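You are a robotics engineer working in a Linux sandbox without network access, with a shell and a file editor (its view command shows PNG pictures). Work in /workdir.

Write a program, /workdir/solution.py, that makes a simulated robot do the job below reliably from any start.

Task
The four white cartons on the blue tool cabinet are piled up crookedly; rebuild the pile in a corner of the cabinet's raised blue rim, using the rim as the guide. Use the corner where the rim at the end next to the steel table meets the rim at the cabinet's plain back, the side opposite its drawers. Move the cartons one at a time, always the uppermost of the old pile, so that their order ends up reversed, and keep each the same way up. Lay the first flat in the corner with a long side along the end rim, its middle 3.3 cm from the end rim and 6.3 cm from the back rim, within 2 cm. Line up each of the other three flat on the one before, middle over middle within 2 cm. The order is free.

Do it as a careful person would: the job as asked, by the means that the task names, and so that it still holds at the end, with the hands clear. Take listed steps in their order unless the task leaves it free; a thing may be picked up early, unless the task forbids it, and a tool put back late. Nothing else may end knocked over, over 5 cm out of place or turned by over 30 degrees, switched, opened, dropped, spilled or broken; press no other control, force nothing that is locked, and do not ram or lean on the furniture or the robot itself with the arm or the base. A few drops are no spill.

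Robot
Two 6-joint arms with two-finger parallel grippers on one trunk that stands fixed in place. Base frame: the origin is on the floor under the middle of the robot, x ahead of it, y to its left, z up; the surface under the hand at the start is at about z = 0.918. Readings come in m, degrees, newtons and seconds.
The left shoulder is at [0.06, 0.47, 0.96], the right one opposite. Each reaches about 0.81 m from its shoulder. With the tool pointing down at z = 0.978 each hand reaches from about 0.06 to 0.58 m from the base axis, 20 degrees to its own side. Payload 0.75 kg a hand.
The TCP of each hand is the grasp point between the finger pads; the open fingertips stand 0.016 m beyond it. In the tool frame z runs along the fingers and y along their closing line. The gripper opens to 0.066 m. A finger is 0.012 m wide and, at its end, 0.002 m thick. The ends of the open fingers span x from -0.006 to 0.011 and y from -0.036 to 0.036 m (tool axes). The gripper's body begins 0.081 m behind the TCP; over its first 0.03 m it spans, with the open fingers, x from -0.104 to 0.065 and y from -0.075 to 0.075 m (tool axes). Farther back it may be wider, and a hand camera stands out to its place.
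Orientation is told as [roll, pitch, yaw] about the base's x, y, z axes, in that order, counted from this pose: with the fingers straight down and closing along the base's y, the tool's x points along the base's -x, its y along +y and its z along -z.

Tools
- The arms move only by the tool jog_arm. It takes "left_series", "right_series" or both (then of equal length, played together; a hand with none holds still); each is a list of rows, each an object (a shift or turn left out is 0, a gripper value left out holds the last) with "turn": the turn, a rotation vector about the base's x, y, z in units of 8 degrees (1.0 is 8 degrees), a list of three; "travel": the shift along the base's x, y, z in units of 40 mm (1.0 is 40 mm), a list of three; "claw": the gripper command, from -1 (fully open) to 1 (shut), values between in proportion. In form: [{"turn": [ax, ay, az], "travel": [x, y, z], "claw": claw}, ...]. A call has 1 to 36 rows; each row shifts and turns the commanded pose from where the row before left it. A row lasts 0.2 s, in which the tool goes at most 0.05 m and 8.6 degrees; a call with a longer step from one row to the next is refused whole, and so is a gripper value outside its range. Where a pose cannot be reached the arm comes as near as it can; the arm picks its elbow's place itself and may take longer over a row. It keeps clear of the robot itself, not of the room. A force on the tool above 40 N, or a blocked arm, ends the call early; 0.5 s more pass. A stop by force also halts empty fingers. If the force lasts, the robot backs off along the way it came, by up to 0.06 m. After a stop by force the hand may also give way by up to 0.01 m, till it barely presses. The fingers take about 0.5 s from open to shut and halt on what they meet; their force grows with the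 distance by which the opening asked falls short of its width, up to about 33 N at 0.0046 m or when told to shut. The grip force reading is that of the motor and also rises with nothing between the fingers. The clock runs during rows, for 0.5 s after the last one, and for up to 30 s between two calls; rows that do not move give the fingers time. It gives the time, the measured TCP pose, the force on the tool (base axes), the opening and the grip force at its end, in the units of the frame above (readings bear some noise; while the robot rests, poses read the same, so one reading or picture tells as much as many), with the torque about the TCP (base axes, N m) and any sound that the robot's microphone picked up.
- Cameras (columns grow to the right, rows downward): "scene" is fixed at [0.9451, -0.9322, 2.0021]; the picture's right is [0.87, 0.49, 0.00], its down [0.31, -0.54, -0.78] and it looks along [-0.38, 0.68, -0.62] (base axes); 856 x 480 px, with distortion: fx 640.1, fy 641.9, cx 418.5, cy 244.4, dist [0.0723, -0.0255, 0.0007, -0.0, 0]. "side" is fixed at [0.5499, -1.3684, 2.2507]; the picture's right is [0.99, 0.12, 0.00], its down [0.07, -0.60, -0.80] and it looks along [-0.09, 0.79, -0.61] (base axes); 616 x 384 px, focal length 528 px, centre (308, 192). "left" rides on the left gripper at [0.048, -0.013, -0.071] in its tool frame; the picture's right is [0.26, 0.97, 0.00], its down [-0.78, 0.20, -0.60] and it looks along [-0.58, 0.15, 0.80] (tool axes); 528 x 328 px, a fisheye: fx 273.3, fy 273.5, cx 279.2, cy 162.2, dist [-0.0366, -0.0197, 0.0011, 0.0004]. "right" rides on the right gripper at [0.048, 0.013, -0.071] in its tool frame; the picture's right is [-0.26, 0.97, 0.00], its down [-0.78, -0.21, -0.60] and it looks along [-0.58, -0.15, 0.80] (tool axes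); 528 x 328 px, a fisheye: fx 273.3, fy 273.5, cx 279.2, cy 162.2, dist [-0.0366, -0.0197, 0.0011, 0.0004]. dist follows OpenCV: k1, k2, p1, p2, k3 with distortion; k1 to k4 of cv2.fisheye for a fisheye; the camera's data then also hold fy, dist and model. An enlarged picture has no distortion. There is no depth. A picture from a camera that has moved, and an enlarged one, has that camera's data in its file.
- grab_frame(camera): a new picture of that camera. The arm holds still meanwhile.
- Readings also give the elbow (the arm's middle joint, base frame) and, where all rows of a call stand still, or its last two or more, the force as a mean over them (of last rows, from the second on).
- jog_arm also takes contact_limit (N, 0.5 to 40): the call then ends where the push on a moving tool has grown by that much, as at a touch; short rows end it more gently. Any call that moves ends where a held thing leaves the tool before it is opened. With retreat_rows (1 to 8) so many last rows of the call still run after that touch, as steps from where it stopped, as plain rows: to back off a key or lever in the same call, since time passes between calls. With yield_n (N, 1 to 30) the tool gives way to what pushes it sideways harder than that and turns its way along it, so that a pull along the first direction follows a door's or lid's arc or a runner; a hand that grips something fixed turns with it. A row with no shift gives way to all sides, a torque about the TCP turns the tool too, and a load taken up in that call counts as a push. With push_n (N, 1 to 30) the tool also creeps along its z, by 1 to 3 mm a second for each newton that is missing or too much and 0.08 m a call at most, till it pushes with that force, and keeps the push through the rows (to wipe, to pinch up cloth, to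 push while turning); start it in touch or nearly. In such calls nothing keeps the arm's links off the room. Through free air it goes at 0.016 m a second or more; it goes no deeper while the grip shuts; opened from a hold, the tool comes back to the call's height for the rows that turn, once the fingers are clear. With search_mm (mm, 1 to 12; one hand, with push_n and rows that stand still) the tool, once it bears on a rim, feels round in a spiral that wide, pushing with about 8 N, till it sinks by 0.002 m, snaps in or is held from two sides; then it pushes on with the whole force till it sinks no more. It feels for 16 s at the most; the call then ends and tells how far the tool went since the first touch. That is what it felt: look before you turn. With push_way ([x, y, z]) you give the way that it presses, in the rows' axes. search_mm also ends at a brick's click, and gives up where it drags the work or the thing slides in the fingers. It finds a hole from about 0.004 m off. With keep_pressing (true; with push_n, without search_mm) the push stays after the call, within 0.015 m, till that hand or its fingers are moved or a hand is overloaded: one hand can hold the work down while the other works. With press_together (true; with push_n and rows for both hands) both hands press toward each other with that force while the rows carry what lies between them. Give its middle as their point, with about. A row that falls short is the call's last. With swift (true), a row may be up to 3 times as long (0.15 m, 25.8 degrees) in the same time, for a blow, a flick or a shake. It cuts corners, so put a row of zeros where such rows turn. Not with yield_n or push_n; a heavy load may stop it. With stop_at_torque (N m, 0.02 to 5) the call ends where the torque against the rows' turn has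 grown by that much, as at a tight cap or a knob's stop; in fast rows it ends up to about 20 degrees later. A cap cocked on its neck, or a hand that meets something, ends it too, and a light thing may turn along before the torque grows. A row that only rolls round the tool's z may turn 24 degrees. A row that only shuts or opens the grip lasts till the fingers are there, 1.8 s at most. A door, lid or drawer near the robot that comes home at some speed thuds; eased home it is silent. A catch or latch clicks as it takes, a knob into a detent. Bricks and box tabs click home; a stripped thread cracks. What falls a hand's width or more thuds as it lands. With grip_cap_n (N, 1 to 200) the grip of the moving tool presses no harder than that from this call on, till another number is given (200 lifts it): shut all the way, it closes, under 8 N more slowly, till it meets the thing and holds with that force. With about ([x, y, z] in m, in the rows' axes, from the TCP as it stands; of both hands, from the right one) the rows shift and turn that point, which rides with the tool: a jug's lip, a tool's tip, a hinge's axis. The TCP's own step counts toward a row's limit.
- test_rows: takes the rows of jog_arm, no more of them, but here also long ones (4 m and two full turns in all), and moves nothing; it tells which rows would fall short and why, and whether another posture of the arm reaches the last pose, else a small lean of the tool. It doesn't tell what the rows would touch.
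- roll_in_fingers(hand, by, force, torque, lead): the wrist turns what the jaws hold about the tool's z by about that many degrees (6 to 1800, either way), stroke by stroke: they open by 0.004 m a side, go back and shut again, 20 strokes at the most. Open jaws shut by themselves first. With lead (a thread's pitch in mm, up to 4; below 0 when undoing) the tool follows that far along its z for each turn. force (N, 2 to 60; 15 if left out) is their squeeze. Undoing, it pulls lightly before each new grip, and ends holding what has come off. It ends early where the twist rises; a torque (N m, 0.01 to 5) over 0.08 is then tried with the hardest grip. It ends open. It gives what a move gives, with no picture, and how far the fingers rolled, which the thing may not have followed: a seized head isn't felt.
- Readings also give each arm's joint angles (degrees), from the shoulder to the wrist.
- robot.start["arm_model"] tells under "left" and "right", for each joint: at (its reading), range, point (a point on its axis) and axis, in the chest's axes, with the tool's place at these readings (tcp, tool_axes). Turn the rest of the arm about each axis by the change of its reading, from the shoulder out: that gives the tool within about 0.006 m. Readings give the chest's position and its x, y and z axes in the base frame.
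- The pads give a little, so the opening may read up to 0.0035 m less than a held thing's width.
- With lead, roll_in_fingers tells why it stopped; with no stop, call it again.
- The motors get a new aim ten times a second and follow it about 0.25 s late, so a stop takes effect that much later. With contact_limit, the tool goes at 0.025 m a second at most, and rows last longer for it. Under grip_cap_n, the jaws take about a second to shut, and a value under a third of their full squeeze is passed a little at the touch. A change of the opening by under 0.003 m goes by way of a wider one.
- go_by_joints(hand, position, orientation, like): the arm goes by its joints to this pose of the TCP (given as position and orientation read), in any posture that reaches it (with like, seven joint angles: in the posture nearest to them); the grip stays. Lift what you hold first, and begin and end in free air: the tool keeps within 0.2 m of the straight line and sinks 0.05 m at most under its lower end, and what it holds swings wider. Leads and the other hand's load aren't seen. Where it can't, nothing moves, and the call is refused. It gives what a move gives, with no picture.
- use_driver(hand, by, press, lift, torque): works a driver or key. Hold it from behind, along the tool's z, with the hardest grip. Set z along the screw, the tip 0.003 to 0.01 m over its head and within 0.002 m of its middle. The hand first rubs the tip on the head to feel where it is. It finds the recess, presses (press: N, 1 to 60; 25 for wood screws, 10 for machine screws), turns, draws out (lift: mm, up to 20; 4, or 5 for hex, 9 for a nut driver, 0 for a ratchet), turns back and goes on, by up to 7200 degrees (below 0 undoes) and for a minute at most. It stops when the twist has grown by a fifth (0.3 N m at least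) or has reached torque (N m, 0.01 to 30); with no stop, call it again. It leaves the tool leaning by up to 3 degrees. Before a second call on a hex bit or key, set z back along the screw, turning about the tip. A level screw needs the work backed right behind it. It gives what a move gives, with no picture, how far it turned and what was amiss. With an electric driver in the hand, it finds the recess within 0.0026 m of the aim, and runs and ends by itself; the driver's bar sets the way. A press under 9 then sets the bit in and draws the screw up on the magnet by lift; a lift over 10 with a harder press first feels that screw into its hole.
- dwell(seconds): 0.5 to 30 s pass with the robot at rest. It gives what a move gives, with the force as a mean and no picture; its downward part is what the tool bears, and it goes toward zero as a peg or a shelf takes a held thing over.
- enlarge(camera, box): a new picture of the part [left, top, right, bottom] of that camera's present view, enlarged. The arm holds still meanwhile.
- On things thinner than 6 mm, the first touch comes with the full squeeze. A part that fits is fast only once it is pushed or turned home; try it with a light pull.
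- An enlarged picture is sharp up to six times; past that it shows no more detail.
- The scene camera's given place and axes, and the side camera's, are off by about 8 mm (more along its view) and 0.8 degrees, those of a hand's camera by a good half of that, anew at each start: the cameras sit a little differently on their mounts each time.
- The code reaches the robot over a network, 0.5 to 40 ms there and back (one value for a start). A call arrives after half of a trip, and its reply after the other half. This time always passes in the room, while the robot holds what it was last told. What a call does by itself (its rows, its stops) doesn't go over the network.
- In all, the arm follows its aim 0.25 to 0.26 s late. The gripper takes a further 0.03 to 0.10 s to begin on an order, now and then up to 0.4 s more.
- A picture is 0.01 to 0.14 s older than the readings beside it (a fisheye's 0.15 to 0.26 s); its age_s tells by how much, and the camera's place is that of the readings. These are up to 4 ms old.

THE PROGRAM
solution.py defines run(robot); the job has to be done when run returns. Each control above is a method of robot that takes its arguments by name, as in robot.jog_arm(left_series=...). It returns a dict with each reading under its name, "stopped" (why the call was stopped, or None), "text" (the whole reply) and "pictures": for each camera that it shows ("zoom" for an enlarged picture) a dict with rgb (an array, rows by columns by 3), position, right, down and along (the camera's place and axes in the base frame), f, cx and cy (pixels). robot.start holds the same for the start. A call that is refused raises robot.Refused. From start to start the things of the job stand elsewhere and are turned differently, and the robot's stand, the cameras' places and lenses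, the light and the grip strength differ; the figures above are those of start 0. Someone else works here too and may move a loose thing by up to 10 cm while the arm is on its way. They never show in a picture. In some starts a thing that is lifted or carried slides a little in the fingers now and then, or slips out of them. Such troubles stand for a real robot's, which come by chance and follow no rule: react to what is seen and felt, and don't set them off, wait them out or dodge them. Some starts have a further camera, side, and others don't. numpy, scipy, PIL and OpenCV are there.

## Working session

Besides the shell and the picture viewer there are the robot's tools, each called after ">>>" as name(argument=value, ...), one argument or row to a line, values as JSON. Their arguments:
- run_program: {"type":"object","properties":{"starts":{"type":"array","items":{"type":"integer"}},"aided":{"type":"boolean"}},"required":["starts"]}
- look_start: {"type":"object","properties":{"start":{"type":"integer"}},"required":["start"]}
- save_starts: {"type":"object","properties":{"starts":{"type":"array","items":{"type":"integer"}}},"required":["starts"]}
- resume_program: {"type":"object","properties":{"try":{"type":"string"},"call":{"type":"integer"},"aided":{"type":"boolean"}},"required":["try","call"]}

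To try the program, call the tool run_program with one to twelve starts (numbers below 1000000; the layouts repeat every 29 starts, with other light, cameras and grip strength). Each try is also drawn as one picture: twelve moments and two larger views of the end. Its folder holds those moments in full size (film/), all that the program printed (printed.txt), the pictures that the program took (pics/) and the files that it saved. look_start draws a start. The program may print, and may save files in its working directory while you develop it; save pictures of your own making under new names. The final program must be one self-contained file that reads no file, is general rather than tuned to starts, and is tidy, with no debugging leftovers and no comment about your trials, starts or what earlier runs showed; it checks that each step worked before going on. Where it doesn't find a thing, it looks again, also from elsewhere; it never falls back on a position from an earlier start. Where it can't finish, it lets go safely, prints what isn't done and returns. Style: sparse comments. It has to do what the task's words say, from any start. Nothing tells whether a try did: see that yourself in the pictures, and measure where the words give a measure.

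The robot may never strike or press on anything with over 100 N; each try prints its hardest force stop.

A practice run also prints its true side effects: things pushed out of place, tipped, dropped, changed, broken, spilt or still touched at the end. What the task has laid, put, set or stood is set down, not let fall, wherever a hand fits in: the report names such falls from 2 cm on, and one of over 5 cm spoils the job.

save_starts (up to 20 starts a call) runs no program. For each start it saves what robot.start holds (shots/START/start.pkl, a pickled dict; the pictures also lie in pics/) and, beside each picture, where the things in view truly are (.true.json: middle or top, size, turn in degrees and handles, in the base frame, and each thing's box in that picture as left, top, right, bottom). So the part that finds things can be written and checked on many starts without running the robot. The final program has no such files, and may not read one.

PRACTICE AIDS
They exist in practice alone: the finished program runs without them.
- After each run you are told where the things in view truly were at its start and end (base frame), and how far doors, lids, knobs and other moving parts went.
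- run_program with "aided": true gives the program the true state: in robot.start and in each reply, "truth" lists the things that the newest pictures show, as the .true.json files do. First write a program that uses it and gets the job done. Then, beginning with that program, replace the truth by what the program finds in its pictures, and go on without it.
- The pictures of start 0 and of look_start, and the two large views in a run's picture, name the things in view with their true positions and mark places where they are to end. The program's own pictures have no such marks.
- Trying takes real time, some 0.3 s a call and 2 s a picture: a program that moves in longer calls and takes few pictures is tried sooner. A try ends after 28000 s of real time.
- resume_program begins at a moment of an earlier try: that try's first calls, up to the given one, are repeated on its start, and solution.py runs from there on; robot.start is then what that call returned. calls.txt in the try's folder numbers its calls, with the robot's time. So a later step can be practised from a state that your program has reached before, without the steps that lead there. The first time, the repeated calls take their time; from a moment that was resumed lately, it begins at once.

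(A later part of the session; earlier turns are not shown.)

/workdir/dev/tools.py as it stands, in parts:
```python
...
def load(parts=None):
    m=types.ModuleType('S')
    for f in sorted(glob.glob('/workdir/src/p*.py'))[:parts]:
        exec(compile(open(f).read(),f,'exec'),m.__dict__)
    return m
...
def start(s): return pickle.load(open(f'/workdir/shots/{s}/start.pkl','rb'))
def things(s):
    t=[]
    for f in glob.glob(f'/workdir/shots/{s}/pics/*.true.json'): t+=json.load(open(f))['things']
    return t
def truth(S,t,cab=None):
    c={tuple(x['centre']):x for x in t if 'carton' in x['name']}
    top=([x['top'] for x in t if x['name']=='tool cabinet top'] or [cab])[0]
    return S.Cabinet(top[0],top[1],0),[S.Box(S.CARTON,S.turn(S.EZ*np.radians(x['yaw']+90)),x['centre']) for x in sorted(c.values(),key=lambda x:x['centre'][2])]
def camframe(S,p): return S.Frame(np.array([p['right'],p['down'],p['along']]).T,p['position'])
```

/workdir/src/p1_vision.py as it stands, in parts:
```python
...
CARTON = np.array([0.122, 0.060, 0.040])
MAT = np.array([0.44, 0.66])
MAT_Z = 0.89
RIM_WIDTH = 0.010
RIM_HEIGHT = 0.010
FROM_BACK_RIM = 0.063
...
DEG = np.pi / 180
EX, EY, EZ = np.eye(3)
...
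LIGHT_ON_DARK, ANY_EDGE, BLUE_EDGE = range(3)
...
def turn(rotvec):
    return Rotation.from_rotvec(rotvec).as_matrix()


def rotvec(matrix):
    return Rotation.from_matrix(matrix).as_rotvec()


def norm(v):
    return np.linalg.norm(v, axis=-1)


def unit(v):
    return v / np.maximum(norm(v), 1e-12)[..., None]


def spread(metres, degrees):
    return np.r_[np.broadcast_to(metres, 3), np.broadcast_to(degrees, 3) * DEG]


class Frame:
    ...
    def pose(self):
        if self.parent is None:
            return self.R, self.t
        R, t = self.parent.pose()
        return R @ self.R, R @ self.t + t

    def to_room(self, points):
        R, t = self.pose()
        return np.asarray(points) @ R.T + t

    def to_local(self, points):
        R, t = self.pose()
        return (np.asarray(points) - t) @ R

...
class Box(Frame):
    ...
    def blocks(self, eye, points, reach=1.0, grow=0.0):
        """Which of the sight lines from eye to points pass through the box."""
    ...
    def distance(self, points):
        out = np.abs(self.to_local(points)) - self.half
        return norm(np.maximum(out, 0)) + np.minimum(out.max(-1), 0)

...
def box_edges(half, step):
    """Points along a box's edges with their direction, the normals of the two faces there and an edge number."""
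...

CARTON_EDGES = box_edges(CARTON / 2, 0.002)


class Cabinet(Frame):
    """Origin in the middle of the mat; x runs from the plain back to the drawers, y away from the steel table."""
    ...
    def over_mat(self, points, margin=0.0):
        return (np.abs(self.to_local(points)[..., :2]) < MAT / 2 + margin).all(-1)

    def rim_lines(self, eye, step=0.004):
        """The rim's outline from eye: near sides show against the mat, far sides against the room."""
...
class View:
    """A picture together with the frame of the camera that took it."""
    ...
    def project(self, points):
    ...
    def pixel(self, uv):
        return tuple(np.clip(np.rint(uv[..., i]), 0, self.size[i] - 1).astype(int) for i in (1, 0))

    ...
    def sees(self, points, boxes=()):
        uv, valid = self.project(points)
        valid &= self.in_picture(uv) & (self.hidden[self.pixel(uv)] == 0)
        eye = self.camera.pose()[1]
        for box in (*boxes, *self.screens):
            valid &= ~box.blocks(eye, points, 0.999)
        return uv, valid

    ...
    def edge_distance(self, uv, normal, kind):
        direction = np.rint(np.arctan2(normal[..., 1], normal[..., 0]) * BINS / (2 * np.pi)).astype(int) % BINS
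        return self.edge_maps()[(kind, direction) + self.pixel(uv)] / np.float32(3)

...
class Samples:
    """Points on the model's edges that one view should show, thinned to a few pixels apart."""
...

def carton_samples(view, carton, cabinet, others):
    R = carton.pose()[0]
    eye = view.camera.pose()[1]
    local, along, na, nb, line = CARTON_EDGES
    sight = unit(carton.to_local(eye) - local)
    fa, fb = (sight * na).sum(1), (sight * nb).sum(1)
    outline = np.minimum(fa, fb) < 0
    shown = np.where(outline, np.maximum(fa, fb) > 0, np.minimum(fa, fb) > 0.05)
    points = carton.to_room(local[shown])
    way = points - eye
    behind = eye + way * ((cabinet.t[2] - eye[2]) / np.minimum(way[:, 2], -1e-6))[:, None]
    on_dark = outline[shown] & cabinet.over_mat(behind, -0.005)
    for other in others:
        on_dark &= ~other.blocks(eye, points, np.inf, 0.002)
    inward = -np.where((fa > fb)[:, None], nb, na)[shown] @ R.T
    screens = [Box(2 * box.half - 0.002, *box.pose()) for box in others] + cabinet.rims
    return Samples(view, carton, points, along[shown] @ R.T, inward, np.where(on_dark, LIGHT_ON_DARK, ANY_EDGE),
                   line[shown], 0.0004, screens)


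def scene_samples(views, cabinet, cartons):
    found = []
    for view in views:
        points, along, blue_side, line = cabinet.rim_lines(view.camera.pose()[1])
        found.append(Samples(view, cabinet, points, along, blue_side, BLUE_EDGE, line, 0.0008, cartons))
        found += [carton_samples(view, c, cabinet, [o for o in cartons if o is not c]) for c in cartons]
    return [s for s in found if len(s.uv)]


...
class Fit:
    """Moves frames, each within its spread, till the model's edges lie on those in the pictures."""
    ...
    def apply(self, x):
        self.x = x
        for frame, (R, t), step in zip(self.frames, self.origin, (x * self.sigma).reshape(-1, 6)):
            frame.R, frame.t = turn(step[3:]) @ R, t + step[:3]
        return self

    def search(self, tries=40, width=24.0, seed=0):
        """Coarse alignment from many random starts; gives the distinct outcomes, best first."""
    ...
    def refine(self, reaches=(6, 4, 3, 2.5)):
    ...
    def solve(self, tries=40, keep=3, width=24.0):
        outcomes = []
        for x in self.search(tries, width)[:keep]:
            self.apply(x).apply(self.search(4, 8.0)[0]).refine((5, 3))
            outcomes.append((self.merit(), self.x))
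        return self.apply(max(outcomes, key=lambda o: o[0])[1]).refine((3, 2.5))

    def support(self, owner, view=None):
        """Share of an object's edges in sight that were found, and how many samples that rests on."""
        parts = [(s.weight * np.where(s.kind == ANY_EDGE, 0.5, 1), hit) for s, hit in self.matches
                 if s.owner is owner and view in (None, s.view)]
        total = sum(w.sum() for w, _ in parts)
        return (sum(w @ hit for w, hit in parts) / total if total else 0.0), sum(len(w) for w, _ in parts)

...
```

```bash
cd /workdir; python3 - <<'E'
s=open('src/p1_vision.py').read()
s=s.replace("MAT = np.array([0.44, 0.66])","MAT = np.array([0.442, 0.662])").replace("RIM_WIDTH = 0.010","RIM_WIDTH = 0.009").replace("RIM_HEIGHT = 0.010","RIM_HEIGHT = 0.009")
a=s.index('def carton_samples('); b=s.index('def scene_samples(')
s=s[:a]+'''def carton_edges(view, R, centres, edges, cabinet, others):
    """For a carton at each centre: its edge points, their inward direction and kind, and which of them face the camera."""
    eye = view.camera.pose()[1]
    local, _, na, nb = (column @ R.T for column in edges[:4])
    points = centres[..., None, :] + local
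    way = points - eye
    fa, fb = (-(unit(way) * n).sum(-1) for n in (na, nb))
    outline = np.minimum(fa, fb) < 0
    shown = np.where(outline, np.maximum(fa, fb) > 0, np.minimum(fa, fb) > 0.05)
    behind = eye + way * ((cabinet.t[2] - eye[2]) / np.minimum(way[..., 2:], -1e-6))
    on_dark = outline & cabinet.over_mat(behind, -0.005)
    for other in others:
        on_dark &= ~other.blocks(eye, points, np.inf, 0.002)
    return points, -np.where((fa > fb)[..., None], nb, na), np.where(on_dark, LIGHT_ON_DARK, ANY_EDGE), shown


def shrunk(boxes):
    return [Box(2 * box.half - 0.002, *box.pose()) for box in boxes]


def carton_samples(view, carton, cabinet, others):
    R, centre = carton.pose()
    points, inward, kind, shown = carton_edges(view, R, centre, CARTON_EDGES, cabinet, others)
    return Samples(view, carton, points[shown], CARTON_EDGES[1][shown] @ R.T, inward[shown], kind[shown],
                   CARTON_EDGES[4][shown], 0.0004, shrunk(others) + cabinet.rims)


'''+s[b:]
s=s.replace("CARTON_EDGES = box_edges(CARTON / 2, 0.002)","CARTON_EDGES = box_edges(CARTON / 2, 0.002)\nSPARSE_EDGES = box_edges(CARTON / 2, 0.019)")
s+='''

def grid(*axes):
    return np.stack(np.meshgrid(*axes, indexing="ij"), -1).reshape(-1, len(axes))


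def edge_match(view, points, along, inward, kind, slack, boxes=()):
    """How well each model point lies on a like edge (0 to 1) given slack metres, and whether it is in sight."""
    uv, seen = view.sees(points, boxes)
    normal = unit(view.project(points + 1e-4 * along)[0] - uv)[..., ::-1] * [1, -1]
    normal *= np.where(((view.project(points + 1e-4 * inward)[0] - uv) * normal).sum(-1) < 0, -1, 1)[..., None]
    width = 1 + slack * view.focal[0] / norm(points - view.camera.pose()[1])
    return 1 / (1 + (view.edge_distance(uv, normal, kind) / width) ** 2), seen


def guess_cabinet(views):
    """The pose, with the back toward the robot, at which the rim's outline lies best on blue edges."""
    best = (-np.inf, None)
    for step, shifts, yaws in ((0.03, grid(np.arange(0.3, 0.9, 0.03), np.arange(-0.5, 0.8, 0.03)), np.arange(-30, 31, 6)),
                               (0.01, grid(*[np.arange(-0.04, 0.041, 0.01)] * 2), np.arange(-6, 7, 2))):
        x, y, yaw = best[1] or (0, 0, 0)
        for angle in yaw + yaws * DEG:
            cabinet = Cabinet(0, 0, angle)
            points, along, blue_side, _ = cabinet.rim_lines(EZ, 0.05)
            points = points + np.c_[shifts + [x, y], np.zeros(len(shifts))][:, None]
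            score = sum(np.multiply(*edge_match(view, points, along, blue_side, BLUE_EDGE, step / 2)).sum(1) for view in views)
            best = max(best, (score.max(), (*(shifts[score.argmax()] + [x, y]), angle)), key=lambda b: b[0])
        best = (-np.inf, best[1])
    return Cabinet(*best[1])


def light_level(view, cabinet):
    """The grey above which a pixel is not mat."""
    points = cabinet.to_room(np.c_[grid(*[np.linspace(-0.48, 0.48, 25)] * 2) * MAT, np.zeros(625)])
    uv, seen = view.sees(points)
    return 1.35 * np.median(view.grey[view.pixel(uv[seen])]) + 15 if seen.any() else 0.0


def guess_carton(views, cabinet, others, height, spots, step, lie=np.eye(3), count=3):
    """The likeliest distinct poses for one more carton with its middle at this height, over these spots."""
    centres = np.c_[spots, np.full(len(spots), height)]
    centres = centres[cabinet.over_mat(centres, -0.015)]
    for other in others:
        centres = centres[other.distance(centres) > 0.012]
    core = grid(*[(-0.009, 0.009)] * 3)
    for view in views:
        uv, seen = view.sees(centres[:, None] + core, others)
        dark = seen & (view.grey[view.pixel(uv)] < light_level(view, cabinet))
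        centres = centres[dark.mean(1) < 0.6]
    if not len(centres):
        return []
    yaws = np.arange(0, 180, 7.5) * DEG
    scores = np.zeros((len(yaws), len(centres)))
    for score, yaw in zip(scores, yaws):
        R = turn(EZ * yaw) @ lie
        for view in views:
            points, inward, kind, shown = carton_edges(view, R, centres, SPARSE_EDGES, cabinet, others)
            match, seen = edge_match(view, points, SPARSE_EDGES[1] @ R.T, inward, kind, step / 3, shrunk(others))
            score += (shown * seen * np.where(kind == ANY_EDGE, 0.7 * (match - 0.25), match - 0.3)).sum(1)
    found = []
    while len(found) < count and scores.max() > 0:
        i, j = np.unravel_index(scores.argmax(), scores.shape)
        found.append(Box(CARTON, turn(EZ * yaws[i]) @ lie, centres[j]))
        scores[np.outer(np.abs(np.sin(yaws - yaws[i])) < 0.2, norm(centres - centres[j]) < 0.015)] = 0
    return found


def resting(metres, degrees):
    """The spread of a thing that lies flat."""
    return spread((metres, metres, 0.0004), (0.2, 0.2, degrees))


def fit_carton(views, cabinet, others, guesses, freedom=resting(0.006, 5)):
    """Each guess refined, as (merit, support, carton), best first."""
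    outcomes = []
    for carton in guesses:
        fit = Fit(lambda: [s for s in (carton_samples(v, carton, cabinet, others) for v in views) if len(s.uv)],
                  {carton: freedom})
        fit.apply(fit.search(8, 12.0)[0]).refine((5, 3, 2.5))
        outcomes.append((fit.merit(), fit.support(carton)[0], carton))
    return sorted(outcomes, key=lambda o: -o[0])


def around(centre, radius, step):
    offsets = grid(*[np.arange(-radius, radius + step / 2, step)] * 2)
    return centre[:2] + offsets[norm(offsets) <= radius + step / 2]


def level_height(level):
    return MAT_Z + (level + 0.5) * CARTON[2]


def find_pile(views, cabinet, others, count):
    """A pile of so many cartons, lowest first, or None."""
    spots = around(cabinet.t, 0.4, 0.01)
    tops = fit_carton(views, cabinet, others, guess_carton(views, cabinet, others, level_height(count - 1), spots, 0.01, count=6))
    piles = []
    for total, _, top in tops[:3]:
        pile = [top]
        for level in range(count - 2, -1, -1):
            guesses = guess_carton(views, cabinet, others + pile, level_height(level), around(pile[0].t, 0.03, 0.006), 0.006)
            if not guesses:
                break
            merit, _, carton = fit_carton(views, cabinet, others + pile, guesses)[0]
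            total += merit
            pile.insert(0, carton)
        if len(pile) == count:
            piles.append((total, pile))
    return max(piles, key=lambda p: p[0])[1] if piles else None
'''
open('src/p1_vision.py','w').write(s)
E
cat > dev/t_survey.py <<'E'
from dev.tools import *
import time
S=load(1)
cams=sys.argv[1].split(',')
for s in range(int(sys.argv[2]),int(sys.argv[3])):
    d=start(s); t0=time.time()
    tcab,tcs=truth(S,things(s),{23:[.5,.28],38:[.55,.23]}.get(s))
    vs=[S.View(d['pictures'][c],camframe(S,d['pictures'][c])) for c in cams if c in d['pictures']]
    if not vs: continue
    cab=S.guess_cabinet(vs); g=cab.t-tcab.t
    f=S.Fit(lambda:S.scene_samples(vs,cab,[]),{cab:S.spread((.02,.02,0),(0,0,2)),**{v.camera:S.spread(.008,.6) for v in vs}}).solve()
    t1=time.time()
    pile=S.find_pile(vs,cab,[],4)
    if pile is None: print(s,'no pile'); continue
    f=S.Fit(lambda:S.scene_samples(vs,cab,pile),{**{c:S.resting(.004,3) for c in pile},**{v.camera:S.spread(.004,.3) for v in vs}}).refine()
    e=[np.r_[(cab.to_local(a.t)-tcab.to_local(b.t))[:2]*1000,(S.rotvec(cab.R.T@a.R@b.R.T)[2]*57.3+90)%180-90] for a,b in zip(pile,tcs)]
    print('%2d'%s,len(vs),'cab',fmt((cab.t-tcab.t)[:2]*1000,'%3.0f'),'%4.1f'%(S.rotvec(cab.R)[2]*57.3),'maxerr %.1f mm %.1f deg'%(np.abs(e)[:,:2].max(),np.abs(e)[:,2].max()),'top',fmt(e[3],'%4.1f'),'sup',fmt([f.support(o)[0] for o in [cab]+pile],'%.2f'),'t %.1f %.1f'%(t1-t0,time.time()-t1))
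E
./py dev/t_survey.py scene 0 20 > /tmp/o1 & ./py dev/t_survey.py scene 20 40 > /tmp/o2; wait; cat /tmp/o1 /tmp/o2
```

```text
 0 1 cab   7  10 -0.1 maxerr 42.3 mm 26.5 deg top -0.1 -0.9  0.7 sup 1.00 1.00 0.78 0.75 0.96 t 0.4 1.4
 1 1 cab  17   6 -0.9 maxerr 1.5 mm 3.3 deg top  0.4 -1.4  1.2 sup 1.00 0.95 0.78 0.90 0.93 t 0.3 2.0
 2 1 cab   6  12 -0.7 maxerr 2.1 mm 1.3 deg top -0.3 -0.6  1.3 sup 1.00 0.97 0.90 0.81 0.98 t 0.3 1.8
 3 1 cab  -1  -6  0.1 maxerr 2.7 mm 1.0 deg top  0.5  0.4  0.1 sup 1.00 0.97 0.91 0.94 0.98 t 0.3 1.7
 4 1 cab  -7   4  0.2 maxerr 3.0 mm 2.2 deg top  0.3 -2.5  2.2 sup 0.98 1.00 0.79 0.93 0.97 t 0.3 1.8
 5 1 cab  10  -6 -0.2 maxerr 2.7 mm 1.9 deg top -0.5  0.7  0.8 sup 1.00 0.98 0.97 0.95 0.99 t 0.3 1.8
 6 1 cab  -3  -1 -0.1 maxerr 3.2 mm 1.3 deg top  0.3 -0.5  1.3 sup 1.00 0.90 0.91 0.90 0.97 t 0.3 1.7
 7 1 cab  -7  -8  0.1 maxerr 3.0 mm 1.6 deg top  0.1 -3.0  1.0 sup 0.99 1.00 0.92 0.92 0.95 t 0.3 2.1
 8 1 cab  -8  -8  0.1 maxerr 22.5 mm 2.4 deg top  0.7 -0.5  1.3 sup 1.00 0.99 0.91 0.67 0.95 t 0.3 2.0
 9 1 cab  -0  -6  0.1 maxerr 37.3 mm 26.6 deg top  0.2 -0.8  0.7 sup 1.00 0.93 0.56 0.67 0.94 t 0.3 1.6
10 1 cab  -7   7  0.2 maxerr 45.1 mm 88.0 deg top  1.1 -1.6  1.1 sup 1.00 0.36 0.63 0.69 0.96 t 0.3 1.6
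11 1 cab  -5  -0  0.3 maxerr 38.4 mm 51.1 deg top  0.7 -0.2  0.7 sup 1.00 0.90 0.67 0.68 0.95 t 0.3 1.6
12 1 cab   5  13 -0.5 maxerr 1.7 mm 1.1 deg top  0.3 -0.9  0.8 sup 0.99 0.96 0.89 0.90 0.94 t 0.3 2.0
13 1 cab  -7  -7  0.2 maxerr 2.8 mm 1.3 deg top  0.0 -0.8  1.3 sup 1.00 0.98 0.86 0.92 0.93 t 0.3 1.8
14 1 cab  19  -1 -0.5 maxerr 2.3 mm 0.9 deg top  2.3 -1.5  0.7 sup 0.99 1.00 0.81 0.95 0.93 t 0.3 1.9
15 1 cab   4  -5  0.2 maxerr 1.9 mm 1.2 deg top  0.1 -1.5  1.2 sup 0.99 0.97 0.81 0.90 0.94 t 0.3 2.1
16 1 cab  -7   1  0.3 maxerr 2.7 mm 1.7 deg top -0.3 -2.7  1.5 sup 0.99 1.00 0.91 0.95 0.97 t 0.3 2.3
17 1 cab  25  -8 -0.5 maxerr 4.5 mm 2.3 deg top  0.2 -1.7  0.8 sup 0.85 1.00 0.87 0.82 1.00 t 0.3 2.0
18 1 cab  -5   9  0.2 maxerr 43.7 mm 17.5 deg top -0.2 -0.5  0.5 sup 0.99 0.37 0.78 0.75 1.00 t 0.3 1.5
19 1 cab   5   7 -0.5 maxerr 2.0 mm 1.3 deg top  0.6  0.3  0.9 sup 1.00 0.95 0.97 0.83 0.97 t 0.3 1.9
20 1 cab   3  -3  0.2 maxerr 38.8 mm 81.9 deg top  0.7 -1.4  2.2 sup 1.00 0.51 0.87 0.47 0.86 t 0.3 1.3
21 1 cab   3  -5 -0.3 maxerr 45.5 mm 20.9 deg top -0.9 -0.9 -0.2 sup 0.97 1.00 0.73 0.64 0.91 t 0.3 1.5
22 1 cab  12  13 -0.4 maxerr 12.1 mm 9.7 deg top -0.9 -1.5  0.6 sup 0.93 1.00 0.85 0.83 0.93 t 0.3 1.6
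23 1 cab  61   9 -0.8 maxerr 51.4 mm 1.4 deg top -50.1 -0.7  0.9 sup 0.99 0.99 0.85 0.91 0.94 t 0.3 1.9
24 1 cab  -2   2  0.4 maxerr 42.3 mm 20.4 deg top -0.5 -0.8 -0.4 sup 0.98 0.93 0.78 0.57 0.95 t 0.3 1.6
25 1 cab   0   6  0.0 maxerr 2.0 mm 1.5 deg top  0.4 -1.5  1.5 sup 0.99 0.97 0.82 0.89 0.94 t 0.3 1.8
26 1 cab  -3  13  0.3 maxerr 2.3 mm 1.6 deg top -0.1 -0.3  1.3 sup 1.00 0.90 0.85 0.90 1.00 t 0.3 2.1
27 1 cab   4   2  0.1 maxerr 13.1 mm 11.7 deg top  0.5 -1.3  0.8 sup 1.00 1.00 0.81 0.91 0.95 t 0.3 1.7
28 1 cab   4  -4 -0.3 maxerr 3.3 mm 2.3 deg top -0.2  0.1  0.9 sup 1.00 0.96 0.97 0.91 0.98 t 0.3 1.8
29 1 cab   2  -1  0.1 maxerr 32.1 mm 68.6 deg top -0.0 -2.4  2.1 sup 0.83 0.96 0.81 0.80 0.96 t 0.3 2.3
30 1 cab -32  -7  1.2 maxerr 15.8 mm 22.9 deg top  0.3 -2.2  1.4 sup 1.00 0.97 0.78 0.75 0.94 t 0.3 1.9
31 1 cab  28 -15 -1.0 maxerr 14.7 mm 15.4 deg top  0.3 -0.4  1.1 sup 1.00 0.92 0.70 0.83 0.93 t 0.3 1.9
32 1 cab -13   3  0.3 maxerr 3.7 mm 1.7 deg top -0.3 -0.5  1.1 sup 1.00 0.97 0.94 0.92 0.93 t 0.3 1.7
33 1 cab   2  -8  0.0 maxerr 2.7 mm 1.5 deg top  0.9 -2.5  1.1 sup 0.99 0.97 0.77 0.86 0.96 t 0.3 1.9
34 1 cab  10 -10 -0.4 maxerr 2.6 mm 0.9 deg top -0.5  0.4 -0.6 sup 0.99 0.99 0.93 0.89 0.96 t 0.3 2.0
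35 1 cab  11  -5 -0.3 maxerr 3.5 mm 2.1 deg top  0.1 -0.4  1.1 sup 0.99 0.94 0.86 0.96 0.94 t 0.3 1.7
36 1 cab  -1  -3 -0.2 maxerr 2.9 mm 2.6 deg top  0.2 -2.9  1.5 sup 0.98 0.99 0.84 0.83 0.95 t 0.3 2.3
37 1 cab   4   4 -0.4 maxerr 3.4 mm 1.5 deg top  0.2 -0.9  0.8 sup 1.00 0.99 0.88 0.82 0.96 t 0.3 1.8
38 1 cab  19   5 -0.2 maxerr 46.5 mm 47.3 deg top  0.7 -2.1  1.6 sup 1.00 1.00 0.86 0.68 0.93 t 0.3 1.6
39 1 cab   4  10 -0.3 maxerr 2.8 mm 2.9 deg top  0.6 -1.1  1.1 sup 1.00 1.00 0.76 0.92 0.93 t 0.3 1.8
```

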